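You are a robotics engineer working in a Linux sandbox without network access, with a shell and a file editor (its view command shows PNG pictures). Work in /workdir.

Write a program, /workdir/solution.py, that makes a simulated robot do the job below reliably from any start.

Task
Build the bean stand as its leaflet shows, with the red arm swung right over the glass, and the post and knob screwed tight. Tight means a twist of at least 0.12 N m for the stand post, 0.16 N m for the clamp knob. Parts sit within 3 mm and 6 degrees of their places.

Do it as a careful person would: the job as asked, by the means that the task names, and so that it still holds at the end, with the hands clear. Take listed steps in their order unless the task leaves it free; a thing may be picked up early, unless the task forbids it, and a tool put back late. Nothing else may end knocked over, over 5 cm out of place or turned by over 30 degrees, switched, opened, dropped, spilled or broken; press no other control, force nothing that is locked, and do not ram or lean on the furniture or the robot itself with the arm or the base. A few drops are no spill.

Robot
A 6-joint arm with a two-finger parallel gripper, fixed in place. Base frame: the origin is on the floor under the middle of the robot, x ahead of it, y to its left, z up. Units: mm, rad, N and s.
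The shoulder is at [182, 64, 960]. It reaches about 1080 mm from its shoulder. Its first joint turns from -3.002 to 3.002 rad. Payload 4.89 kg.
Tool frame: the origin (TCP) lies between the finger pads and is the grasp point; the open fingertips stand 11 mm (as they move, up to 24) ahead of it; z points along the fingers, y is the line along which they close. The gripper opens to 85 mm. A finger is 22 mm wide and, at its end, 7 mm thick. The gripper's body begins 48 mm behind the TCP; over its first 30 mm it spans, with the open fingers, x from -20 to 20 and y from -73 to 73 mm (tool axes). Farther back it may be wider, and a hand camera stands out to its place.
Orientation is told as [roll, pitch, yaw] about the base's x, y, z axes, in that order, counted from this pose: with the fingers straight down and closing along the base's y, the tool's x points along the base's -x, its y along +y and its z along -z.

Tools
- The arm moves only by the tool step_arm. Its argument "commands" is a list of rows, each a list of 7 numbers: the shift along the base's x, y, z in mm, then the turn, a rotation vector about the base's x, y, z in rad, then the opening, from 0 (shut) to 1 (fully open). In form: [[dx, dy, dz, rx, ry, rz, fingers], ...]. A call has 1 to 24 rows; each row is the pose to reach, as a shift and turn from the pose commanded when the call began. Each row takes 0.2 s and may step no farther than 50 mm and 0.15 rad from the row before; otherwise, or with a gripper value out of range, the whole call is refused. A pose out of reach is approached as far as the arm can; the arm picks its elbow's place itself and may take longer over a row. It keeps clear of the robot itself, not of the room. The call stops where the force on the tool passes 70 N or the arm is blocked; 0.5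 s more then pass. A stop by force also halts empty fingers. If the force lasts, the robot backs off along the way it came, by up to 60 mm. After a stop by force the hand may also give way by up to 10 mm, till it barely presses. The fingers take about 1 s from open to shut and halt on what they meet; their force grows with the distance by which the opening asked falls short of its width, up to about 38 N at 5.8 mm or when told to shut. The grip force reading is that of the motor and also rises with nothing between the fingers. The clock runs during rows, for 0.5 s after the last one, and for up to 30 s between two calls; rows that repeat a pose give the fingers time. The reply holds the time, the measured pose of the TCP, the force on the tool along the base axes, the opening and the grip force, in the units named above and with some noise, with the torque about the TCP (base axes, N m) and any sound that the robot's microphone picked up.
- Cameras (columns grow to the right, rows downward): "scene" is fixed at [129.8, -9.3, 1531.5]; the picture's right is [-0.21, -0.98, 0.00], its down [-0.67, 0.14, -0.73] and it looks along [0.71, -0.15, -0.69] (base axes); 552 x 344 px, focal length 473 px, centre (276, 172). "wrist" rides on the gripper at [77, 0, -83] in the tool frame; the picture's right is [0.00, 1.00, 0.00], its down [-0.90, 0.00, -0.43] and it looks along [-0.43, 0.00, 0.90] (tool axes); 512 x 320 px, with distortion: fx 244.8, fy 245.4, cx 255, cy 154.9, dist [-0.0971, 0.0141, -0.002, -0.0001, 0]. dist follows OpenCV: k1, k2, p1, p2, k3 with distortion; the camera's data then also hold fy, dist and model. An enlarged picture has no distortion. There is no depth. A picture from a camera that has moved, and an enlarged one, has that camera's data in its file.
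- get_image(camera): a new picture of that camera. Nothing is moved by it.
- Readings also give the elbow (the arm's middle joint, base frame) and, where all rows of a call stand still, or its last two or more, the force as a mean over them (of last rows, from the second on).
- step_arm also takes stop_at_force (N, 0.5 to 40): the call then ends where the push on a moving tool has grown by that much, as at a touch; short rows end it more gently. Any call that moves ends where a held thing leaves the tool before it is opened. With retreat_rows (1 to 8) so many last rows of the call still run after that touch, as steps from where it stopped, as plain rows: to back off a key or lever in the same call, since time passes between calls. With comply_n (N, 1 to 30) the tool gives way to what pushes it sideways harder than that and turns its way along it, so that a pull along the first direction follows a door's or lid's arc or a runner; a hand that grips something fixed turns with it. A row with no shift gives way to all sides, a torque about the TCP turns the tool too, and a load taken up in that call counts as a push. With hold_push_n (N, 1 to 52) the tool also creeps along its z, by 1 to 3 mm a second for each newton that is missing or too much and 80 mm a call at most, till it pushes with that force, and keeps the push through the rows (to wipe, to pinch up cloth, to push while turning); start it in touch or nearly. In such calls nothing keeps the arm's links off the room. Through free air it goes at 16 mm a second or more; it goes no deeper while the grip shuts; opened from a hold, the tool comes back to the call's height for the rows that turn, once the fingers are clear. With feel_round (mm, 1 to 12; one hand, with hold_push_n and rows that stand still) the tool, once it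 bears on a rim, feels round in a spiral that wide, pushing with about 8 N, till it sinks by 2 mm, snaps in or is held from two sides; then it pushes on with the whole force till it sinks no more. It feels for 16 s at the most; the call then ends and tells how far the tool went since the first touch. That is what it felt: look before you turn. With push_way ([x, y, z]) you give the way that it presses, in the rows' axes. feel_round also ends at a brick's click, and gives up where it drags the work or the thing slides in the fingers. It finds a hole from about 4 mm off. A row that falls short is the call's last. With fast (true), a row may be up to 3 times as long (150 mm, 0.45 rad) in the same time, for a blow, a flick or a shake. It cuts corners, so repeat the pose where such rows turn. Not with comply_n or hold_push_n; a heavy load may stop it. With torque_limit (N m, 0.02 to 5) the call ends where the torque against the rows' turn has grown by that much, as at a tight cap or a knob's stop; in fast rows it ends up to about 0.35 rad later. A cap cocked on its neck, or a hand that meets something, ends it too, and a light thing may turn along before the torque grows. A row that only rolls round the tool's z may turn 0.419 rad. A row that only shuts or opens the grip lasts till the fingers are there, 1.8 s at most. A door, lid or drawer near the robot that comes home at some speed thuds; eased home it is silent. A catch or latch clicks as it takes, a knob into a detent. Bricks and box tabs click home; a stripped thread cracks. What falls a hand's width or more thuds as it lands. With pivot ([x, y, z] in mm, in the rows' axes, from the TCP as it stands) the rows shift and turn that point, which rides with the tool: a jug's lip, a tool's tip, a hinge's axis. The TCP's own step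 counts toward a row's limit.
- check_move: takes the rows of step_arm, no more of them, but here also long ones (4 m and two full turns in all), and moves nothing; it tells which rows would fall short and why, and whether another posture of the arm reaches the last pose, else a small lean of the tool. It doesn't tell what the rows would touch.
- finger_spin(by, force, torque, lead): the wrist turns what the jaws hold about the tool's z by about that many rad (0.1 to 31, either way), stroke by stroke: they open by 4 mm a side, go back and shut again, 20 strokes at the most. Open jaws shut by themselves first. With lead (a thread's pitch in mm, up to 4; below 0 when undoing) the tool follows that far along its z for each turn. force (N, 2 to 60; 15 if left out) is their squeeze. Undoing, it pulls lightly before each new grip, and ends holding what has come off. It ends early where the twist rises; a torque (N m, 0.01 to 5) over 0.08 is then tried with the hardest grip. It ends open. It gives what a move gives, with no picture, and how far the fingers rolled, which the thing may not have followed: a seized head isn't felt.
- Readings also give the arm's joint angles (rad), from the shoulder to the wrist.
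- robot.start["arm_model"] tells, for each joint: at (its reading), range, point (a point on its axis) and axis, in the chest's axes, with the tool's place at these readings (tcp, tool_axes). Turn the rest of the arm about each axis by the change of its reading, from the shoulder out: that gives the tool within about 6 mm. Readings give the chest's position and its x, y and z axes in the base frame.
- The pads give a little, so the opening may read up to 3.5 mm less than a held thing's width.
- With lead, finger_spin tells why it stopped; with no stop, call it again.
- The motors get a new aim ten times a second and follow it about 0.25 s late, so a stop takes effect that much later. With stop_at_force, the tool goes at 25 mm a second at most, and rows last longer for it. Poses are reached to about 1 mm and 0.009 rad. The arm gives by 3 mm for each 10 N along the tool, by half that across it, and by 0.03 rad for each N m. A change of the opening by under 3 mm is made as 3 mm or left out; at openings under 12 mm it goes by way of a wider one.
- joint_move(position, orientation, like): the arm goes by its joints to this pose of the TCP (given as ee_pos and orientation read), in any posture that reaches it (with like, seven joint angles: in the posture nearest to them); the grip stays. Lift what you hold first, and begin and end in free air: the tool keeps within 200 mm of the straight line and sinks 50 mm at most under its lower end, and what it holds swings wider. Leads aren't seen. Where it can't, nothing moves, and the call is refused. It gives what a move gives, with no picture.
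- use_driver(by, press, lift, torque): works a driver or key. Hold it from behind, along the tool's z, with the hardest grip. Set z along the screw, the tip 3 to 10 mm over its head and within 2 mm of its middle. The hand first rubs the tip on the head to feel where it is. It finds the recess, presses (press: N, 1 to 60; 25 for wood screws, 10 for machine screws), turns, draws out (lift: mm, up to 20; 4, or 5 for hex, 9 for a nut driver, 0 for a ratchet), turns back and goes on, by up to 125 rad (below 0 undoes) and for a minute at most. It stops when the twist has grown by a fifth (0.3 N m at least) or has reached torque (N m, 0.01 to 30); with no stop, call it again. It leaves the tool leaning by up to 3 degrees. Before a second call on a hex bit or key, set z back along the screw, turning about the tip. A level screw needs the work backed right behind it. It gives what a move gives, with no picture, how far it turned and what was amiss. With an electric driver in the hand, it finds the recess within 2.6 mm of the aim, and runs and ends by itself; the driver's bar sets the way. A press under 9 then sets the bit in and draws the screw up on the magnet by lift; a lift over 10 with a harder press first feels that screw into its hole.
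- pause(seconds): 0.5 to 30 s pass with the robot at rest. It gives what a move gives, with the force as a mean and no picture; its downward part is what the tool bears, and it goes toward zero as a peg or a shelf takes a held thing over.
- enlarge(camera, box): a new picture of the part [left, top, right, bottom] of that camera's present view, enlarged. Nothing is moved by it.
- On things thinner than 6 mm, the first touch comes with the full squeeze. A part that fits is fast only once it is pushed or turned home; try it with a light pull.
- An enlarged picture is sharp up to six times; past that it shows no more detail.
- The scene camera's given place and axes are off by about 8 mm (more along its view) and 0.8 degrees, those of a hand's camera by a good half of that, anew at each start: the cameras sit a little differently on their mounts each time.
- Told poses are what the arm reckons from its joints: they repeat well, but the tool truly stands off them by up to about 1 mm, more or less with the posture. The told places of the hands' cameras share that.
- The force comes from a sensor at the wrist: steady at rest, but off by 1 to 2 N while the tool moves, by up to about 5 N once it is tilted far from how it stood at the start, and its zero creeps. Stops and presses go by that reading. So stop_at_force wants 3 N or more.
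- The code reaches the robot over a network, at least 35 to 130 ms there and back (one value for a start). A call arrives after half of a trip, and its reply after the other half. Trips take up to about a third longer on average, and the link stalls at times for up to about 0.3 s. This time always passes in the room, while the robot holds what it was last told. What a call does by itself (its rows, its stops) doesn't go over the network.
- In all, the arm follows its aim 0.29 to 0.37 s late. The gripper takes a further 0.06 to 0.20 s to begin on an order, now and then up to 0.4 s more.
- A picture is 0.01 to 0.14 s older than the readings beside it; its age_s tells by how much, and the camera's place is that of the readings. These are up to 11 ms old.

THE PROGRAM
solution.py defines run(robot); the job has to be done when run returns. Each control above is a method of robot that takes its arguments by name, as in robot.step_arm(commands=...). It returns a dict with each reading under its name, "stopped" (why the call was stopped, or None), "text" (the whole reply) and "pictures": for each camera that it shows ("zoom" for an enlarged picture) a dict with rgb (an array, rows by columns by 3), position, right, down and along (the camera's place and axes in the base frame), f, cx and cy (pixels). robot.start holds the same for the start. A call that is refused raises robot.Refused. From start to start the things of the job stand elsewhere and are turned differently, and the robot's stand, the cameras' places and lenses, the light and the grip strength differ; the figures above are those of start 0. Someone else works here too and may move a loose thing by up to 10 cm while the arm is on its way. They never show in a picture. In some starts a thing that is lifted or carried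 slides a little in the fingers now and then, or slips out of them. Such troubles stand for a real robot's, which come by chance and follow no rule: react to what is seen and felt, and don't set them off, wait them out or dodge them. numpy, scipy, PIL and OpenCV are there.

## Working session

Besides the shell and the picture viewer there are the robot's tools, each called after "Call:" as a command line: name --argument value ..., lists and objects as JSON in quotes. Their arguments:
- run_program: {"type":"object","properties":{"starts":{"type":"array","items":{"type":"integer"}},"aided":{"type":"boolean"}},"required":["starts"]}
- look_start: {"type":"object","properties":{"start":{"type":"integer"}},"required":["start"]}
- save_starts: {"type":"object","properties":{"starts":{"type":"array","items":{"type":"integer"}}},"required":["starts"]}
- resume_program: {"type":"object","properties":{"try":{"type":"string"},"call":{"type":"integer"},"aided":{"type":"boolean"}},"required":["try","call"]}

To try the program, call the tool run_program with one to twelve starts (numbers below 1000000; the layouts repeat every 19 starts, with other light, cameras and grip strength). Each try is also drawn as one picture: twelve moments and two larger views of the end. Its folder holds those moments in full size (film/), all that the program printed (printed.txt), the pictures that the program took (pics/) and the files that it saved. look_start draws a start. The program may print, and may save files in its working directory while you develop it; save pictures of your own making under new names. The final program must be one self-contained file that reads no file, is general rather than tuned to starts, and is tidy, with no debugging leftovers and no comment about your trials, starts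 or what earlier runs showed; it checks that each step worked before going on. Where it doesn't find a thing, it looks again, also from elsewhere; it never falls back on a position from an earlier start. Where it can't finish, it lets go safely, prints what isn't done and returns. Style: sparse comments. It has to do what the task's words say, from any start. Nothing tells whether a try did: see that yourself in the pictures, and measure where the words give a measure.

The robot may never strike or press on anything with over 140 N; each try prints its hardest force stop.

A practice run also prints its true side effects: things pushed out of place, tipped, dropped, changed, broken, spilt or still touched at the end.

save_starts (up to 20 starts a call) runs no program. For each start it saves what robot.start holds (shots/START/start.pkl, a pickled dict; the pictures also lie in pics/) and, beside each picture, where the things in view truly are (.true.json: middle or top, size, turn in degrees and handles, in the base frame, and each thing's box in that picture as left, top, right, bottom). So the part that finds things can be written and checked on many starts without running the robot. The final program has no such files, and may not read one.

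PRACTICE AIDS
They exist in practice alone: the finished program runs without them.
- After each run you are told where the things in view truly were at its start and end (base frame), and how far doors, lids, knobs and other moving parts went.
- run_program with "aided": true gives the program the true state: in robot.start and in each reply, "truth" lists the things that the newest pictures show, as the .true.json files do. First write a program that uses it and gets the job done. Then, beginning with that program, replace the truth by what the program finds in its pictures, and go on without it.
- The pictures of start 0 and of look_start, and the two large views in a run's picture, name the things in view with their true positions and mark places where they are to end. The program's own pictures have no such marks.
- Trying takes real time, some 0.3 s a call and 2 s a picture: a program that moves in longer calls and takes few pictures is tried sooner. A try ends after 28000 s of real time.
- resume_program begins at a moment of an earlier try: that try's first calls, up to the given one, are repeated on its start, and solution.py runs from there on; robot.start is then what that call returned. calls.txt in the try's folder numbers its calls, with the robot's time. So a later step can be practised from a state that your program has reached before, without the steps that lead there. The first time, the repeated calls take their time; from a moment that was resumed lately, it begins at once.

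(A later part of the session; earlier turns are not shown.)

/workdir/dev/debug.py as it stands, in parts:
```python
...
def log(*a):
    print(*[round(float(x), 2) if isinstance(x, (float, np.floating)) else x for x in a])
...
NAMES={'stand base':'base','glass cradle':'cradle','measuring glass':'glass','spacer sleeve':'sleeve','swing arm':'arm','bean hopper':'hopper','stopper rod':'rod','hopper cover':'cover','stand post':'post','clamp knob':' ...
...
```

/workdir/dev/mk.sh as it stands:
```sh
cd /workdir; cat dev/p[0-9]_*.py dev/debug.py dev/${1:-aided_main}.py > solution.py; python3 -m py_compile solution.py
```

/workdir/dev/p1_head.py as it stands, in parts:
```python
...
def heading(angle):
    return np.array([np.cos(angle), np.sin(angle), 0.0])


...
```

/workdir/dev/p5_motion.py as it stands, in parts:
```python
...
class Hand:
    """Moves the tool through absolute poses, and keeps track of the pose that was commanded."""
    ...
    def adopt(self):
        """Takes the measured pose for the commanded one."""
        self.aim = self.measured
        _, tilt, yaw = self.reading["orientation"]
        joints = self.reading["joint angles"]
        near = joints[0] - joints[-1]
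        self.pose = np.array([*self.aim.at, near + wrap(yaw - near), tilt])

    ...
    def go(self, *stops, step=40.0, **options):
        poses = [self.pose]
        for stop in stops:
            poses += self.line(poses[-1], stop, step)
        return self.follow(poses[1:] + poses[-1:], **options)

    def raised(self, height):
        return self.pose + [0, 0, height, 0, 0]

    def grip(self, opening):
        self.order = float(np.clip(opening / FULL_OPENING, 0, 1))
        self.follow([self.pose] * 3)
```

View /workdir/runs/010_start5/film.png

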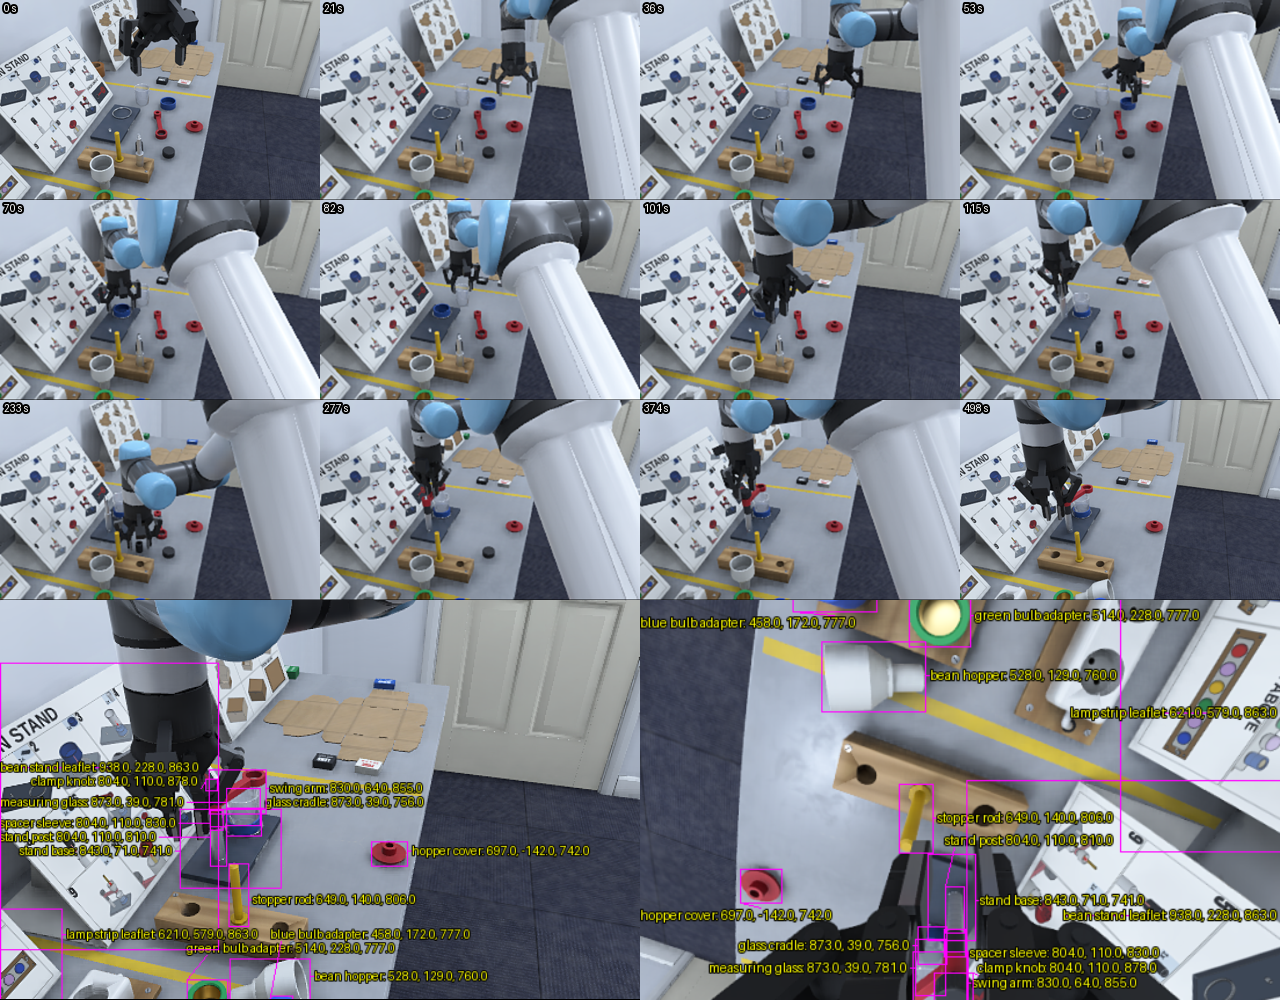

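```bash
cd /workdir; grep -n spin -B2 -A2 runs/010_start5/calls.txt | cut -c1-100; cat > dev/exp1.py <<'E'
def tr(robot, names):
    T = robot.get_image(camera='wrist')['truth'] + robot.get_image(camera='scene')['truth']
    d = {NAMES.get(t['name']): t for t in T}
    return [(n, d[n]['yaw'], d[n]['foot_top_z'][0]) for n in names if n in d]
def run(robot):
    h = Hand(robot)
    log(h.pose, tr(robot, ['post', 'base']))
    h.go([*h.pose[:3], h.pose[3] + 2.8, 0])
    h.grip(0)
    for k in range(22):
        h.go(h.pose - [0, 0, 0.03, 0.12, 0])
        r = h.reading
        log(k, r['orientation'][2], r['moment'], r['contact_force'], r.get('sound'), tr(robot, ['post', 'base']), r['text'].splitlines()[-1][:80])
E
sh dev/mk.sh exp1
```

```text
78-78 117.0 s enlarge
79-79 118.6 s step_arm
80:80 182.9 s finger_spin
81:81 220.7 s finger_spin
82-82 222.0 s step_arm
83-83 224.0 s step_arm
--
136-136 303.3 s enlarge
137-137 304.7 s step_arm
138:138 374.1 s finger_spin
139:139 441.6 s finger_spin
140:140 479.6 s finger_spin
141-141 481.1 s step_arm
142-142 482.8 s step_arm
```

Call:
resume_program --try "010_start5" --call 80 --aided true

```text
start 5: the program ran to its end; ended at 219 s after 71 calls; force stops 0; side effects: bs post is still touched; picture: runs/011_start5/film.png
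truly, at the start (base frame, mm): stand base middle [843.0, 71.0, 741.0], turned -45.0 degrees; glass cradle middle [853.0, -135.0, 742.0], turned 78.0 degrees; measuring glass middle [923.0, -64.0, 763.0], turned 12.0 degrees; spacer sleeve middle [690.0, 62.0, 745.0], turned -139.0 degrees; swing arm middle [761.0, -46.0, 741.0], turned 158.0 degrees; bean hopper middle [613.0, 197.0, 772.0], turned 104.0 degrees; stopper rod middle [649.0, 140.0, 806.0], turned -45.0 degrees; hopper cover middle [697.0, -142.0, 742.0], turned -74.0 degrees; stand post middle [608.0, 99.0, 800.0], turned -45.0 degrees; clamp knob middle [631.0, -2.0, 741.0], turned 69.0 degrees; blue bulb adapter middle [458.0, 172.0, 777.0], turned -45.0 degrees; green bulb adapter middle [514.0, 228.0, 777.0], turned -45.0 degrees; red bulb middle [397.0, 233.0, 772.0], turned -45.0 degrees; blue bulb middle [453.0, 289.0, 772.0], turned -45.0 degrees; yellow bulb adapter middle [392.0, 350.0, 777.0], turned -45.0 degrees
truly, at the end (base frame, mm): stand base middle [842.0, 71.0, 741.0], turned -45.0 degrees; glass cradle middle [873.0, 39.0, 756.0], turned 156.0 degrees; measuring glass middle [873.0, 38.0, 781.0], turned 18.0 degrees; spacer sleeve middle [690.0, 62.0, 745.0], turned -139.0 degrees; swing arm middle [761.0, -46.0, 741.0], turned 158.0 degrees; bean hopper middle [613.0, 197.0, 772.0], turned 104.0 degrees; stopper rod middle [649.0, 140.0, 806.0], turned -45.0 degrees; hopper cover middle [697.0, -142.0, 742.0], turned -74.0 degrees; stand post middle [804.0, 110.0, 810.0], turned -56.0 degrees; clamp knob middle [631.0, -2.0, 741.0], turned 69.0 degrees; bean stand leaflet middle [938.0, 228.0, 863.0], turned -43.0 degrees; green bulb adapter middle [514.0, 228.0, 777.0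], turned -45.0 degrees; blue bulb adapter middle [458.0, 172.0, 777.0], turned -45.0 degrees; lens box middle [1022.0, -209.0, 739.0], turned 43.0 degrees; fuse box middle [955.0, -276.0, 739.0], turned 39.0 degrees; red bulb middle [397.0, 233.0, 772.0], turned -45.0 degrees
truly, parts that move: brown mailer left inner wall turns from 90 (shut) to 0 (open) degrees: 0 at the start, 0 to 0 on the way, 0 at the end; brown mailer left wall top turns from 90 (shut) to 0 (open) degrees: 0 at the start, 0 to 0 on the way, 0 at the end; brown mailer left front ear turns from 90 (shut) to 0 (open) degrees: -0 at the start, -0 to -0 on the way, -0 at the end; brown mailer left outer wall turns from 90 (shut) to 0 (open) degrees: -0 at the start, -0 to -0 on the way, -0 at the end; brown mailer left back ear turns from 90 (shut) to 0 (open) degrees: 0 at the start, 0 to 0 on the way, 0 at the end
0, 1.0, 0.0], [0.0, 0.0, 1.0]]
7 -0.81 [0.02, 0.05, 0.14] [2.1, 2.2, 0.1] None [('post', -56.0, 744.0), ('base', -45.0, 730.0)] chest axes: [[1.0, 0.0, 0.0], [0.0, 1.0, -0.0001], [0.0, 0.0001, 1.0]]
8 -0.93 [0.01, 0.05, 0.12] [2.0, 2.5, 0.1] None [('post', -56.0, 744.0), ('base', -45.0, 730.0)] chest axes: [[1.0, 0.0, 0.0], [0.0, 1.0, -0.0001], [0.0, 0.0001, 1.0]]
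9 -1.05 [0.0, 0.09, 0.05] [0.6, 1.3, 0.3] None [('post', -56.0, 744.0), ('base', -45.0, 730.0)] chest axes: [[1.0, 0.0, 0.0], [0.0, 1.0, 0.0], [0.0, 0.0, 1.0]]
10 -1.17 [0.13, -0.01, 0.07] [0.3, 3.2, 0.4] None [('post', -56.0, 744.0), ('base', -45.0, 730.0)] chest axes: [[1.0, 0.0, 0.0], [0.0, 1.0, -0.0001], [0.0, 0.0001, 1.0]]
11 -1.29 [0.06, -0.03, 0.15] [2.1, 1.5, 0.2] None [('post', -56.0, 744.0), ('base', -45.0, 730.0)] chest axes: [[1.0, 0.0, -0.0001], [0.0, 1.0, 0.0], [0.0001, 0.0, 1.0]]
12 -1.41 [-0.04, 0.05, 0.1] [0.5, 0.5, 0.7] None [('post', -56.0, 744.0), ('base', -45.0, 730.0)] chest axes: [[1.0, 0.0, 0.0], [0.0, 1.0, 0.0], [0.0, 0.0, 1.0]]
13 -1.53 [-0.03, 0.05, 0.12] [0.3, 0.0, 0.2] None [('post', -56.0, 744.0), ('base', -45.0, 730.0)] chest axes: [[1.0, 0.0, 0.0], [0.0, 1.0, 0.0], [0.0, 0.0, 1.0]]
14 -1.65 [0.01, 0.04, 0.14] [0.3, 0.0, -0.1] None [('post', -56.0, 744.0), ('base', -45.0, 730.0)] chest axes: [[1.0, 0.0, 0.0], [0.0, 1.0, 0.0], [0.0, 0.0, 1.0]]
15 -1.77 [-0.02, 0.06, 0.08] [0.4, -0.1, 0.1] None [('post', -56.0, 744.0), ('base', -45.0, 730.0)] chest axes: [[1.0, 0.0, 0.0], [0.0, 1.0, 0.0], [0.0, 0.0, 1.0]]
16 -1.89 [-0.02, 0.01, 0.08] [0.1, 0.1, 0.4] None [('post', -56.0, 744.0), ('base', -45.0, 730.0)] chest axes: [[1.0, 0.0, 0.0], [0.0, 1.0, 0.0], [0.0, 0.0, 1.0]]
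17 -2.01 [-0.06, 0.01, 0.14] [-0.3, -0.2, 0.2] None [('post', -56.0, 744.0), ('base', -45.0, 730.0)] chest axes: [[1.0, 0.0, 0.0], [0.0, 1.0, 0.0], [0.0, 0.0, 1.0]]
18 -2.13 [-0.05, -0.01, 0.12] [-0.1, 0.2, 0.3] None [('post', -56.0, 744.0), ('base', -45.0, 730.0)] chest axes: [[1.0, 0.0, 0.0], [0.0, 1.0, 0.0], [0.0, 0.0, 1.0]]
19 -2.25 [-0.1, 0.03, 0.05] [0.0, 0.5, 0.1] None [('post', -56.0, 744.0), ('base', -45.0, 730.0)] chest axes: [[1.0, 0.0, 0.0], [0.0, 1.0, 0.0], [0.0, 0.0, 1.0]]
20 -2.37 [0.02, 0.06, 0.14] [0.2, -0.2, 0.5] None [('post', -56.0, 744.0), ('base', -45.0, 730.0)] chest axes: [[1.0, 0.0, 0.0], [0.0, 1.0, 0.0], [0.0, 0.0, 1.0]]
21 -2.49 [-0.01, 0.12, 0.11] [0.8, 0.1, 0.7] None [('post', -56.0, 744.0), ('base', -45.0, 730.0)] chest axes: [[1.0, 0.0, 0.0], [0.0, 1.0, 0.0], [0.0, 0.0, 1.0]]
```

```bash
cd /workdir; head -10 runs/011_start5/printed.txt | cut -c1-130
```

```text
[804.   108.6  851.    -2.66   0.01] [('post', -33.0, 744.0), ('base', -45.0, 730.0)]
0 0.03 [-0.01, 0.02, 0.04] [0.3, 0.0, 0.3] None [('post', -40.0, 744.0), ('base', -45.0, 730.0)] chest axes: [[1.0, 0.0, 0.0], [0.
1 -0.09 [-0.04, 0.09, 0.07] [0.3, 0.2, 0.5] None [('post', -45.0, 744.0), ('base', -45.0, 730.0)] chest axes: [[1.0, 0.0, 0.0], [0
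2 -0.21 [0.06, 0.08, 0.11] [0.8, -0.3, -0.2] None [('post', -48.0, 744.0), ('base', -45.0, 730.0)] chest axes: [[1.0, 0.0, 0.0], [
3 -0.33 [-0.01, 0.03, 0.13] [0.2, 0.0, 0.2] None [('post', -52.0, 744.0), ('base', -45.0, 730.0)] chest axes: [[1.0, 0.0, 0.0], [0
4 -0.45 [-0.02, 0.0, 0.14] [0.0, 0.3, 0.0] None [('post', -55.0, 744.0), ('base', -45.0, 730.0)] chest axes: [[1.0, 0.0, 0.0], [0.
5 -0.57 [0.01, 0.1, 0.11] [0.7, 0.0, 0.0] None [('post', -56.0, 744.0), ('base', -45.0, 730.0)] chest axes: [[1.0, 0.0, 0.0], [0.0
6 -0.69 [-0.03, 0.0, 0.06] [0.2, 0.2, 0.7] None [('post', -56.0, 744.0), ('base', -45.0, 730.0)] chest axes: [[1.0, 0.0, 0.0], [0.
7 -0.81 [0.02, 0.05, 0.14] [2.1, 2.2, 0.1] None [('post', -56.0, 744.0), ('base', -45.0, 730.0)] chest axes: [[1.0, 0.0, 0.0], [0.
8 -0.93 [0.01, 0.05, 0.12] [2.0, 2.5, 0.1] None [('post', -56.0, 744.0), ('base', -45.0, 730.0)] chest axes: [[1.0, 0.0, 0.0], [0.
```

```bash
cd /workdir; cat > dev/exp1.py <<'E'
def tr(robot, names):
    T = robot.get_image(camera='wrist')['truth'] + robot.get_image(camera='scene')['truth']
    d = {NAMES.get(t['name']): t for t in T}
    return [(n, d[n]['yaw'], d[n]['foot_top_z'][0]) for n in names if n in d]
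def run(robot):
    h = Hand(robot)
    N = ['knob', 'arm', 'sleeve', 'post', 'base']
    log(h.pose, tr(robot, N))
    h.go([*h.pose[:3], h.pose[3] + 3.5, 0])
    h.grip(0)
    for k in range(34):
        h.go(h.pose - [0, 0, 0.02, 0.1, 0])
        r = h.reading
        log(k, r['orientation'][2], r['moment'][2], r.get('sound'), tr(robot, N))
        if r['moment'][2] > 0.3: break
    h.grip(50)
    log(tr(robot, N))
E
sh dev/mk.sh exp1
```

```text
(no output)
```

Call:
resume_program --try "010_start5" --call 139 --aided true

```text
start 5: the program ran to its end; ended at 496 s after 110 calls; force stops 0; side effects: none; picture: runs/012_start5/film.png
truly, at the start (base frame, mm): stand base middle [843.0, 71.0, 741.0], turned -45.0 degrees; glass cradle middle [853.0, -135.0, 742.0], turned 78.0 degrees; measuring glass middle [923.0, -64.0, 763.0], turned 12.0 degrees; spacer sleeve middle [690.0, 62.0, 745.0], turned -139.0 degrees; swing arm middle [761.0, -46.0, 741.0], turned 158.0 degrees; bean hopper middle [613.0, 197.0, 772.0], turned 104.0 degrees; stopper rod middle [649.0, 140.0, 806.0], turned -45.0 degrees; hopper cover middle [697.0, -142.0, 742.0], turned -74.0 degrees; stand post middle [608.0, 99.0, 800.0], turned -45.0 degrees; clamp knob middle [631.0, -2.0, 741.0], turned 69.0 degrees; blue bulb adapter middle [458.0, 172.0, 777.0], turned -45.0 degrees; green bulb adapter middle [514.0, 228.0, 777.0], turned -45.0 degrees; red bulb middle [397.0, 233.0, 772.0], turned -45.0 degrees; blue bulb middle [453.0, 289.0, 772.0], turned -45.0 degrees; yellow bulb adapter middle [392.0, 350.0, 777.0], turned -45.0 degrees
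truly, at the end (base frame, mm): stand base middle [843.0, 71.0, 741.0], turned -46.0 degrees; glass cradle middle [873.0, 39.0, 756.0], turned 156.0 degrees; measuring glass middle [873.0, 39.0, 781.0], turned 18.0 degrees; spacer sleeve middle [804.0, 110.0, 830.0], turned -123.0 degrees; swing arm middle [838.0, 70.0, 855.0], turned -51.0 degrees; bean hopper middle [613.0, 197.0, 772.0], turned 104.0 degrees; stopper rod middle [649.0, 140.0, 806.0], turned -45.0 degrees; hopper cover middle [697.0, -142.0, 742.0], turned -74.0 degrees; stand post middle [804.0, 110.0, 810.0], turned -56.0 degrees; clamp knob middle [804.0, 110.0, 878.0], turned 108.0 degrees; bean stand leaflet middle [938.0, 228.0, 863.0], turned -43.0 degrees; green bulb adapter middle [514.0, 228.0, 777.0], turned -45.0 degrees; blue bulb adapter middle [458.0, 172.0, 777.0], turned -45.0 degrees; blue bulb middle [453.0, 289.0, 772.0], turned -45.0 degrees; lens box middle [1022.0, -209.0, 739.0], turned 43.0 degrees; red bulb middle [397.0, 233.0, 772.0], turned -45.0 degrees
truly, parts that move: brown mailer left inner wall turns from 90 (shut) to 0 (open) degrees: 0 at the start, 0 to 0 on the way, 0 at the end; brown mailer left wall top turns from 90 (shut) to 0 (open) degrees: 0 at the start, 0 to 0 on the way, 0 at the end
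.0), ('arm', -49.0, 841.0), ('sleeve', -121.0, 815.0), ('post', -56.0, 744.0), ('base', -46.0, 730.0)]
18 -1.05 0.0 None [('knob', -168.0, 868.0), ('arm', -49.0, 841.0), ('sleeve', -121.0, 815.0), ('post', -56.0, 744.0), ('base', -46.0, 730.0)]
19 -1.14 0.02 None [('knob', -173.0, 868.0), ('arm', -49.0, 841.0), ('sleeve', -121.0, 815.0), ('post', -56.0, 744.0), ('base', -46.0, 730.0)]
20 -1.25 0.01 None [('knob', -179.0, 868.0), ('arm', -49.0, 841.0), ('sleeve', -121.0, 815.0), ('post', -56.0, 744.0), ('base', -46.0, 730.0)]
21 -1.34 0.03 None [('knob', 176.0, 868.0), ('arm', -49.0, 841.0), ('sleeve', -121.0, 815.0), ('post', -56.0, 744.0), ('base', -46.0, 730.0)]
22 -1.45 0.01 None [('knob', 170.0, 868.0), ('arm', -49.0, 841.0), ('sleeve', -122.0, 815.0), ('post', -56.0, 744.0), ('base', -46.0, 730.0)]
23 -1.54 0.03 None [('knob', 165.0, 868.0), ('arm', -49.0, 841.0), ('sleeve', -122.0, 815.0), ('post', -56.0, 744.0), ('base', -46.0, 730.0)]
24 -1.64 0.02 None [('knob', 159.0, 868.0), ('arm', -49.0, 841.0), ('sleeve', -122.0, 815.0), ('post', -56.0, 744.0), ('base', -46.0, 730.0)]
25 -1.74 0.04 None [('knob', 153.0, 868.0), ('arm', -50.0, 842.0), ('sleeve', -122.0, 815.0), ('post', -56.0, 744.0), ('base', -46.0, 730.0)]
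26 -1.84 0.02 None [('knob', 148.0, 868.0), ('arm', -50.0, 842.0), ('sleeve', -122.0, 815.0), ('post', -56.0, 744.0), ('base', -46.0, 730.0)]
27 -1.94 0.02 None [('knob', 142.0, 868.0), ('arm', -50.0, 842.0), ('sleeve', -122.0, 815.0), ('post', -56.0, 744.0), ('base', -46.0, 730.0)]
28 -2.05 0.01 None [('knob', 136.0, 868.0), ('arm', -50.0, 842.0), ('sleeve', -122.0, 815.0), ('post', -56.0, 744.0), ('base', -46.0, 730.0)]
29 -2.15 0.02 None [('knob', 131.0, 868.0), ('arm', -50.0, 842.0), ('sleeve', -122.0, 815.0), ('post', -56.0, 744.0), ('base', -46.0, 730.0)]
30 -2.25 0.02 None [('knob', 125.0, 868.0), ('arm', -50.0, 842.0), ('sleeve', -122.0, 815.0), ('post', -56.0, 744.0), ('base', -46.0, 730.0)]
31 -2.34 0.03 None [('knob', 120.0, 868.0), ('arm', -50.0, 842.0), ('sleeve', -122.0, 815.0), ('post', -56.0, 744.0), ('base', -46.0, 730.0)]
32 -2.44 0.04 None [('knob', 114.0, 868.0), ('arm', -51.0, 842.0), ('sleeve', -123.0, 815.0), ('post', -56.0, 744.0), ('base', -46.0, 730.0)]
33 -2.54 0.11 None [('knob', 108.0, 868.0), ('arm', -51.0, 843.0), ('sleeve', -123.0, 815.0), ('post', -56.0, 744.0), ('base', -46.0, 730.0)]
[('knob', 108.0, 868.0), ('arm', -51.0, 841.0), ('sleeve', -123.0, 815.0), ('post', -56.0, 744.0), ('base', -46.0, 730.0)]
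```

```bash
cd /workdir; cat runs/012_start5/printed.txt | cut -c1-170
```

```text
[804.3  109.8  901.8   -2.65  -0.  ] [('knob', -60.0, 868.0), ('arm', -47.0, 839.0), ('sleeve', -120.0, 815.0), ('post', -56.0, 744.0), ('base', -46.0, 730.0)]
0 0.76 0.03 None [('knob', -65.0, 868.0), ('arm', -47.0, 839.0), ('sleeve', -120.0, 815.0), ('post', -56.0, 744.0), ('base', -46.0, 730.0)]
1 0.65 0.02 None [('knob', -71.0, 868.0), ('arm', -47.0, 839.0), ('sleeve', -120.0, 815.0), ('post', -56.0, 744.0), ('base', -46.0, 730.0)]
2 0.56 0.03 None [('knob', -77.0, 868.0), ('arm', -47.0, 839.0), ('sleeve', -120.0, 815.0), ('post', -56.0, 744.0), ('base', -46.0, 730.0)]
3 0.46 0.03 None [('knob', -83.0, 868.0), ('arm', -47.0, 839.0), ('sleeve', -120.0, 815.0), ('post', -56.0, 744.0), ('base', -46.0, 730.0)]
4 0.35 0.02 None [('knob', -89.0, 868.0), ('arm', -47.0, 840.0), ('sleeve', -120.0, 815.0), ('post', -56.0, 744.0), ('base', -46.0, 730.0)]
5 0.26 0.02 None [('knob', -94.0, 868.0), ('arm', -47.0, 840.0), ('sleeve', -120.0, 815.0), ('post', -56.0, 744.0), ('base', -46.0, 730.0)]
6 0.16 0.02 None [('knob', -100.0, 868.0), ('arm', -47.0, 840.0), ('sleeve', -120.0, 815.0), ('post', -56.0, 744.0), ('base', -46.0, 730.0)]
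7 0.05 0.02 None [('knob', -106.0, 868.0), ('arm', -47.0, 840.0), ('sleeve', -120.0, 815.0), ('post', -56.0, 744.0), ('base', -46.0, 730.0)]
8 -0.04 0.02 None [('knob', -111.0, 868.0), ('arm', -47.0, 840.0), ('sleeve', -120.0, 815.0), ('post', -56.0, 744.0), ('base', -46.0, 730.0)]
9 -0.14 0.03 None [('knob', -117.0, 868.0), ('arm', -47.0, 840.0), ('sleeve', -121.0, 815.0), ('post', -56.0, 744.0), ('base', -46.0, 730.0)]
10 -0.25 0.02 None [('knob', -123.0, 868.0), ('arm', -48.0, 840.0), ('sleeve', -121.0, 815.0), ('post', -56.0, 744.0), ('base', -46.0, 730.0)]
11 -0.34 0.02 None [('knob', -128.0, 868.0), ('arm', -48.0, 840.0), ('sleeve', -121.0, 815.0), ('post', -56.0, 744.0), ('base', -46.0, 730.0)]
12 -0.45 0.04 None [('knob', -134.0, 868.0), ('arm', -48.0, 840.0), ('sleeve', -121.0, 815.0), ('post', -56.0, 744.0), ('base', -46.0, 730.0)]
13 -0.54 0.04 None [('knob', -139.0, 868.0), ('arm', -48.0, 840.0), ('sleeve', -121.0, 815.0), ('post', -56.0, 744.0), ('base', -46.0, 730.0)]
14 -0.65 0.02 None [('knob', -145.0, 868.0), ('arm', -48.0, 840.0), ('sleeve', -121.0, 815.0), ('post', -56.0, 744.0), ('base', -46.0, 730.0)]
15 -0.74 0.03 None [('knob', -150.0, 868.0), ('arm', -48.0, 840.0), ('sleeve', -121.0, 815.0), ('post', -56.0, 744.0), ('base', -46.0, 730.0)]
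16 -0.84 0.03 None [('knob', -156.0, 868.0), ('arm', -49.0, 841.0), ('sleeve', -121.0, 815.0), ('post', -56.0, 744.0), ('base', -46.0, 730.0)]
17 -0.94 0.0 None [('knob', -162.0, 868.0), ('arm', -49.0, 841.0), ('sleeve', -121.0, 815.0), ('post', -56.0, 744.0), ('base', -46.0, 730.0)]
18 -1.05 0.0 None [('knob', -168.0, 868.0), ('arm', -49.0, 841.0), ('sleeve', -121.0, 815.0), ('post', -56.0, 744.0), ('base', -46.0, 730.0)]
19 -1.14 0.02 None [('knob', -173.0, 868.0), ('arm', -49.0, 841.0), ('sleeve', -121.0, 815.0), ('post', -56.0, 744.0), ('base', -46.0, 730.0)]
20 -1.25 0.01 None [('knob', -179.0, 868.0), ('arm', -49.0, 841.0), ('sleeve', -121.0, 815.0), ('post', -56.0, 744.0), ('base', -46.0, 730.0)]
21 -1.34 0.03 None [('knob', 176.0, 868.0), ('arm', -49.0, 841.0), ('sleeve', -121.0, 815.0), ('post', -56.0, 744.0), ('base', -46.0, 730.0)]
22 -1.45 0.01 None [('knob', 170.0, 868.0), ('arm', -49.0, 841.0), ('sleeve', -122.0, 815.0), ('post', -56.0, 744.0), ('base', -46.0, 730.0)]
23 -1.54 0.03 None [('knob', 165.0, 868.0), ('arm', -49.0, 841.0), ('sleeve', -122.0, 815.0), ('post', -56.0, 744.0), ('base', -46.0, 730.0)]
24 -1.64 0.02 None [('knob', 159.0, 868.0), ('arm', -49.0, 841.0), ('sleeve', -122.0, 815.0), ('post', -56.0, 744.0), ('base', -46.0, 730.0)]
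25 -1.74 0.04 None [('knob', 153.0, 868.0), ('arm', -50.0, 842.0), ('sleeve', -122.0, 815.0), ('post', -56.0, 744.0), ('base', -46.0, 730.0)]
26 -1.84 0.02 None [('knob', 148.0, 868.0), ('arm', -50.0, 842.0), ('sleeve', -122.0, 815.0), ('post', -56.0, 744.0), ('base', -46.0, 730.0)]
27 -1.94 0.02 None [('knob', 142.0, 868.0), ('arm', -50.0, 842.0), ('sleeve', -122.0, 815.0), ('post', -56.0, 744.0), ('base', -46.0, 730.0)]
28 -2.05 0.01 None [('knob', 136.0, 868.0), ('arm', -50.0, 842.0), ('sleeve', -122.0, 815.0), ('post', -56.0, 744.0), ('base', -46.0, 730.0)]
29 -2.15 0.02 None [('knob', 131.0, 868.0), ('arm', -50.0, 842.0), ('sleeve', -122.0, 815.0), ('post', -56.0, 744.0), ('base', -46.0, 730.0)]
30 -2.25 0.02 None [('knob', 125.0, 868.0), ('arm', -50.0, 842.0), ('sleeve', -122.0, 815.0), ('post', -56.0, 744.0), ('base', -46.0, 730.0)]
31 -2.34 0.03 None [('knob', 120.0, 868.0), ('arm', -50.0, 842.0), ('sleeve', -122.0, 815.0), ('post', -56.0, 744.0), ('base', -46.0, 730.0)]
32 -2.44 0.04 None [('knob', 114.0, 868.0), ('arm', -51.0, 842.0), ('sleeve', -123.0, 815.0), ('post', -56.0, 744.0), ('base', -46.0, 730.0)]
33 -2.54 0.11 None [('knob', 108.0, 868.0), ('arm', -51.0, 843.0), ('sleeve', -123.0, 815.0), ('post', -56.0, 744.0), ('base', -46.0, 730.0)]
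[('knob', 108.0, 868.0), ('arm', -51.0, 841.0), ('sleeve', -123.0, 815.0), ('post', -56.0, 744.0), ('base', -46.0, 730.0)]
```

```bash
cd /workdir; cat > dev/exp1.py <<'E'
def tr(robot, names):
    T = robot.get_image(camera='wrist')['truth'] + robot.get_image(camera='scene')['truth']
    d = {NAMES.get(t['name']): t for t in T}
    return [d[n]['yaw'] for n in names if n in d], d['arm']['foot_top_z']
def run(robot):
    h = Hand(robot)
    N = ['knob', 'arm', 'sleeve', 'post', 'base']
    h.reading = robot.finger_spin(by=10, force=30, lead=1.25); h.adopt()
    log(h.reading['text'].splitlines()[-3:], h.pose, tr(robot, N))
    h.go([*h.pose[:3], 0, 0])
    h.grip(0)
    for k in range(26):
        h.go(h.pose - [0, 0, 0.0, 0.05, 0])
        m = np.mean([robot.pause(seconds=0.5)['moment'][2] for _ in range(4)])
        r = h.reading
        log(k, r['orientation'][2], r['moment'][2], m, r.get('sound'), tr(robot, N))
        if m > 0.45: break
    for k in range(16):
        h.go(h.pose + [0, 0, 0.0, 0.07, 0])
        r = h.reading
        log(k, r['orientation'][2], r['moment'][2], r.get('sound'), tr(robot, N))
    h.grip(50)
    log(tr(robot, N))
E
sh dev/mk.sh exp1
```

```text
(no output)
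```

Call:
resume_program --try "010_start5" --call 139 --aided true

```text
start 5: the program ran to its end; ended at 527 s after 70 calls; force stops 0; side effects: none; picture: runs/013_start5/film.png
truly, at the start (base frame, mm): stand base middle [843.0, 71.0, 741.0], turned -45.0 degrees; glass cradle middle [853.0, -135.0, 742.0], turned 78.0 degrees; measuring glass middle [923.0, -64.0, 763.0], turned 12.0 degrees; spacer sleeve middle [690.0, 62.0, 745.0], turned -139.0 degrees; swing arm middle [761.0, -46.0, 741.0], turned 158.0 degrees; bean hopper middle [613.0, 197.0, 772.0], turned 104.0 degrees; stopper rod middle [649.0, 140.0, 806.0], turned -45.0 degrees; hopper cover middle [697.0, -142.0, 742.0], turned -74.0 degrees; stand post middle [608.0, 99.0, 800.0], turned -45.0 degrees; clamp knob middle [631.0, -2.0, 741.0], turned 69.0 degrees; blue bulb adapter middle [458.0, 172.0, 777.0], turned -45.0 degrees; green bulb adapter middle [514.0, 228.0, 777.0], turned -45.0 degrees; red bulb middle [397.0, 233.0, 772.0], turned -45.0 degrees; blue bulb middle [453.0, 289.0, 772.0], turned -45.0 degrees; yellow bulb adapter middle [392.0, 350.0, 777.0], turned -45.0 degrees
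truly, at the end (base frame, mm): stand base middle [843.0, 71.0, 741.0], turned -46.0 degrees; glass cradle middle [873.0, 39.0, 756.0], turned 156.0 degrees; measuring glass middle [872.0, 38.0, 781.0], turned 18.0 degrees; spacer sleeve middle [804.0, 110.0, 830.0], turned -68.0 degrees; swing arm middle [857.0, 112.0, 855.0], turned 1.0 degrees; bean hopper middle [613.0, 197.0, 772.0], turned 104.0 degrees; stopper rod middle [649.0, 140.0, 806.0], turned -45.0 degrees; hopper cover middle [697.0, -142.0, 742.0], turned -74.0 degrees; stand post middle [804.0, 110.0, 810.0], turned -4.0 degrees; clamp knob middle [804.0, 110.0, 878.0], turned 141.0 degrees; bean stand leaflet middle [938.0, 228.0, 863.0], turned -43.0 degrees; green bulb adapter middle [514.0, 228.0, 777.0], turned -45.0 degrees; blue bulb adapter middle [458.0, 172.0, 777.0], turned -45.0 degrees; lens box middle [1022.0, -209.0, 739.0], turned 43.0 degrees; fuse box middle [955.0, -276.0, 739.0], turned 39.0 degrees
['fingers rolled: 4.311', 'strokes: 5', 'stopped: it turns too hard, or the strokes slip, at about 0.69 N m'] [804.2 109.  901.5   1.4   0. ] ([83.0, -57.0, -126.0, -61.0, -46.0], [842.0, 868.0])
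0 -0.04 0.21 0.2 None ([80.0, -59.0, -129.0, -64.0, -46.0], [843.0, 868.0])
1 -0.08 0.58 0.54 None ([78.0, -61.0, -130.0, -66.0, -46.0], [843.0, 868.0])
0 -0.04 -0.24 None ([81.0, -59.0, -128.0, -64.0, -46.0], [843.0, 868.0])
1 0.04 -0.21 None ([85.0, -55.0, -124.0, -59.0, -46.0], [843.0, 868.0])
2 0.11 -0.16 None ([89.0, -51.0, -120.0, -55.0, -46.0], [843.0, 868.0])
3 0.17 -0.14 None ([93.0, -47.0, -116.0, -52.0, -46.0], [843.0, 868.0])
4 0.24 -0.12 None ([97.0, -43.0, -112.0, -48.0, -46.0], [843.0, 868.0])
5 0.31 -0.08 None ([101.0, -39.0, -108.0, -44.0, -46.0], [843.0, 868.0])
6 0.39 -0.05 None ([105.0, -35.0, -104.0, -39.0, -46.0], [843.0, 868.0])
7 0.46 -0.03 None ([109.0, -31.0, -100.0, -36.0, -46.0], [843.0, 868.0])
8 0.53 -0.01 None ([113.0, -26.0, -96.0, -31.0, -46.0], [843.0, 868.0])
9 0.6 -0.01 None ([117.0, -23.0, -92.0, -27.0, -46.0], [843.0, 868.0])
10 0.67 -0.02 None ([121.0, -19.0, -88.0, -23.0, -46.0], [843.0, 868.0])
11 0.74 -0.03 None ([125.0, -15.0, -84.0, -19.0, -46.0], [843.0, 868.0])
12 0.81 -0.03 None ([129.0, -11.0, -80.0, -15.0, -46.0], [843.0, 868.0])
13 0.88 -0.04 None ([133.0, -7.0, -76.0, -12.0, -46.0], [843.0, 868.0])
14 0.95 -0.02 None ([137.0, -3.0, -72.0, -7.0, -46.0], [843.0, 868.0])
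15 1.02 -0.02 None ([141.0, 1.0, -68.0, -4.0, -46.0], [843.0, 868.0])
([141.0, 1.0, -68.0, -4.0, -46.0], [842.0, 868.0])
```

```bash
cd /workdir; head -30 runs/013_start5/printed.txt | cut -c1-250
```

```text
['fingers rolled: 4.311', 'strokes: 5', 'stopped: it turns too hard, or the strokes slip, at about 0.69 N m'] [804.2 109.  901.5   1.4   0. ] ([83.0, -57.0, -126.0, -61.0, -46.0], [842.0, 868.0])
0 -0.04 0.21 0.2 None ([80.0, -59.0, -129.0, -64.0, -46.0], [843.0, 868.0])
1 -0.08 0.58 0.54 None ([78.0, -61.0, -130.0, -66.0, -46.0], [843.0, 868.0])
0 -0.04 -0.24 None ([81.0, -59.0, -128.0, -64.0, -46.0], [843.0, 868.0])
1 0.04 -0.21 None ([85.0, -55.0, -124.0, -59.0, -46.0], [843.0, 868.0])
2 0.11 -0.16 None ([89.0, -51.0, -120.0, -55.0, -46.0], [843.0, 868.0])
3 0.17 -0.14 None ([93.0, -47.0, -116.0, -52.0, -46.0], [843.0, 868.0])
4 0.24 -0.12 None ([97.0, -43.0, -112.0, -48.0, -46.0], [843.0, 868.0])
5 0.31 -0.08 None ([101.0, -39.0, -108.0, -44.0, -46.0], [843.0, 868.0])
6 0.39 -0.05 None ([105.0, -35.0, -104.0, -39.0, -46.0], [843.0, 868.0])
7 0.46 -0.03 None ([109.0, -31.0, -100.0, -36.0, -46.0], [843.0, 868.0])
8 0.53 -0.01 None ([113.0, -26.0, -96.0, -31.0, -46.0], [843.0, 868.0])
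9 0.6 -0.01 None ([117.0, -23.0, -92.0, -27.0, -46.0], [843.0, 868.0])
10 0.67 -0.02 None ([121.0, -19.0, -88.0, -23.0, -46.0], [843.0, 868.0])
11 0.74 -0.03 None ([125.0, -15.0, -84.0, -19.0, -46.0], [843.0, 868.0])
12 0.81 -0.03 None ([129.0, -11.0, -80.0, -15.0, -46.0], [843.0, 868.0])
13 0.88 -0.04 None ([133.0, -7.0, -76.0, -12.0, -46.0], [843.0, 868.0])
14 0.95 -0.02 None ([137.0, -3.0, -72.0, -7.0, -46.0], [843.0, 868.0])
15 1.02 -0.02 None ([141.0, 1.0, -68.0, -4.0, -46.0], [843.0, 868.0])
([141.0, 1.0, -68.0, -4.0, -46.0], [842.0, 868.0])
```

```bash
cd /workdir; cat > dev/exp1.py <<'E'
def tr(robot, names):
    T = robot.get_image(camera='wrist')['truth'] + robot.get_image(camera='scene')['truth']
    d = {NAMES.get(t['name']): t for t in T}
    return [d[n]['yaw'] for n in names if n in d], d['arm']['foot_top_z']
def run(robot):
    h = Hand(robot)
    N = ['knob', 'arm', 'sleeve', 'post', 'base']
    log(tr(robot, N))
    h.grip(50)
    h.go(h.raised(50))
    P = np.array([803.9, 109.2, 873.0])
    def pose(a): a = np.radians(a); return np.array([*(P + 55 * heading(a)), a, 0])
    h.go(pose(-61) + [0, 0, 60, 0, 0]); h.grip(36)
    h.go(pose(-61)); h.grip(0)
    log(tr(robot, N))
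    for a in list(np.arange(-59.5, -43, 1.5)) + list(np.arange(-46, -52, -1.5)):
        h.go(pose(a))
        r = robot.pause(seconds=0.5)
        f = np.array(r['mean force']); M = np.array(r['moment'])
        log(a, f, M, M[2] + np.cross(0.055 * heading(np.radians(a)), f)[2], tr(robot, N))
    h.grip(36)
    log(tr(robot, N))
E
sh dev/mk.sh exp1
```

```text
(no output)
```

Call:
resume_program --try "010_start5" --call 140 --aided true

```text
start 5: the program ran to its end; ended at 526 s after 73 calls; force stops 0; side effects: none; picture: runs/014_start5/film.png
truly, at the start (base frame, mm): stand base middle [843.0, 71.0, 741.0], turned -45.0 degrees; glass cradle middle [853.0, -135.0, 742.0], turned 78.0 degrees; measuring glass middle [923.0, -64.0, 763.0], turned 12.0 degrees; spacer sleeve middle [690.0, 62.0, 745.0], turned -139.0 degrees; swing arm middle [761.0, -46.0, 741.0], turned 158.0 degrees; bean hopper middle [613.0, 197.0, 772.0], turned 104.0 degrees; stopper rod middle [649.0, 140.0, 806.0], turned -45.0 degrees; hopper cover middle [697.0, -142.0, 742.0], turned -74.0 degrees; stand post middle [608.0, 99.0, 800.0], turned -45.0 degrees; clamp knob middle [631.0, -2.0, 741.0], turned 69.0 degrees; blue bulb adapter middle [458.0, 172.0, 777.0], turned -45.0 degrees; green bulb adapter middle [514.0, 228.0, 777.0], turned -45.0 degrees; red bulb middle [397.0, 233.0, 772.0], turned -45.0 degrees; blue bulb middle [453.0, 289.0, 772.0], turned -45.0 degrees; yellow bulb adapter middle [392.0, 350.0, 777.0], turned -45.0 degrees
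truly, at the end (base frame, mm): stand base middle [843.0, 71.0, 741.0], turned -46.0 degrees; glass cradle middle [873.0, 39.0, 756.0], turned 156.0 degrees; measuring glass middle [873.0, 38.0, 781.0], turned 18.0 degrees; spacer sleeve middle [804.0, 110.0, 830.0], turned -128.0 degrees; swing arm middle [838.0, 69.0, 855.0], turned -51.0 degrees; bean hopper middle [613.0, 197.0, 772.0], turned 104.0 degrees; stopper rod middle [649.0, 140.0, 806.0], turned -45.0 degrees; hopper cover middle [697.0, -142.0, 742.0], turned -74.0 degrees; stand post middle [804.0, 110.0, 810.0], turned -63.0 degrees; clamp knob middle [804.0, 110.0, 878.0], turned 81.0 degrees; bean stand leaflet middle [938.0, 228.0, 863.0], turned -43.0 degrees; lens box middle [1022.0, -209.0, 739.0], turned 43.0 degrees; green bulb adapter middle [514.0, 228.0, 777.0], turned -45.0 degrees; fuse box middle [955.0, -276.0, 739.0], turned 39.0 degrees; blue bulb adapter middle [458.0, 172.0, 777.0], turned -45.0 degrees; brown mailer left inner wall middle [1017.0, -301.0, 731.0], turned to 0.0 degrees (shut 90.0, open 0.0)
truly, parts that move: brown mailer left inner wall turns from 90 (shut) to 0 (open) degrees: 0 at the start, 0 to 0 on the way, 0 at the end
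([81.0, -59.0, -128.0, -63.0, -46.0], [842.0, 868.0])
([81.0, -61.0, -130.0, -63.0, -46.0], [843.0, 868.0])
-59.5 [0.64 1.13 0.23] [-0.02  0.05 -0.05] 0.01 ([81.0, -60.0, -130.0, -63.0, -46.0], [843.0, 868.0])
-58.0 [0.32 1.29 0.2 ] [-0.03  0.01 -0.06] -0.01 ([81.0, -58.0, -130.0, -63.0, -46.0], [843.0, 868.0])
-56.5 [ 0.01  0.73 -0.04] [-0.03 -0.03 -0.05] -0.03 ([81.0, -57.0, -129.0, -63.0, -46.0], [843.0, 868.0])
-55.0 [0.23 0.68 0.39] [-0.01  0.04 -0.04] -0.01 ([81.0, -55.0, -129.0, -63.0, -46.0], [843.0, 868.0])
-53.5 [-0.38  0.   -0.2 ] [ 0.05 -0.05 -0.03] -0.05 ([81.0, -54.0, -129.0, -63.0, -46.0], [843.0, 868.0])
-52.0 [ 0.81  0.26 -0.04] [ 0.03 -0.05 -0.07] -0.03 ([81.0, -52.0, -128.0, -63.0, -46.0], [843.0, 868.0])
-50.5 [-0.32  0.21  0.13] [ 0.   -0.06 -0.01] -0.02 ([81.0, -51.0, -128.0, -63.0, -46.0], [843.0, 868.0])
-49.0 [0.52 0.23 0.16] [ 0.01 -0.02 -0.05] -0.02 ([81.0, -49.0, -128.0, -63.0, -46.0], [843.0, 868.0])
-47.5 [-0.22  0.68  0.54] [ 0.05 -0.07 -0.04] -0.02 ([81.0, -47.0, -128.0, -63.0, -46.0], [843.0, 868.0])
-46.0 [1.3  0.14 0.01] [ 0.06 -0.09 -0.11] -0.05 ([81.0, -46.0, -128.0, -63.0, -46.0], [843.0, 868.0])
-44.5 [0.32 0.51 0.5 ] [ 0.03 -0.04 -0.05] -0.02 ([81.0, -45.0, -127.0, -63.0, -46.0], [843.0, 868.0])
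-46.0 [0.21 1.75 0.37] [ 0.04 -0.01 -0.09] -0.01 ([81.0, -46.0, -128.0, -63.0, -46.0], [843.0, 868.0])
-47.5 [-0.14  1.8   0.29] [ 0.04  0.02 -0.07] -0.01 ([81.0, -48.0, -128.0, -63.0, -46.0], [843.0, 868.0])
-49.0 [0.29 2.21 0.32] [ 0.07  0.02 -0.09] 0.0 ([81.0, -49.0, -128.0, -63.0, -46.0], [843.0, 868.0])
-50.5 [-0.24  1.27 -0.17] [ 0.03  0.04 -0.04] -0.01 ([81.0, -51.0, -128.0, -63.0, -46.0], [843.0, 868.0])
([81.0, -51.0, -128.0, -63.0, -46.0], [842.0, 868.0])
```

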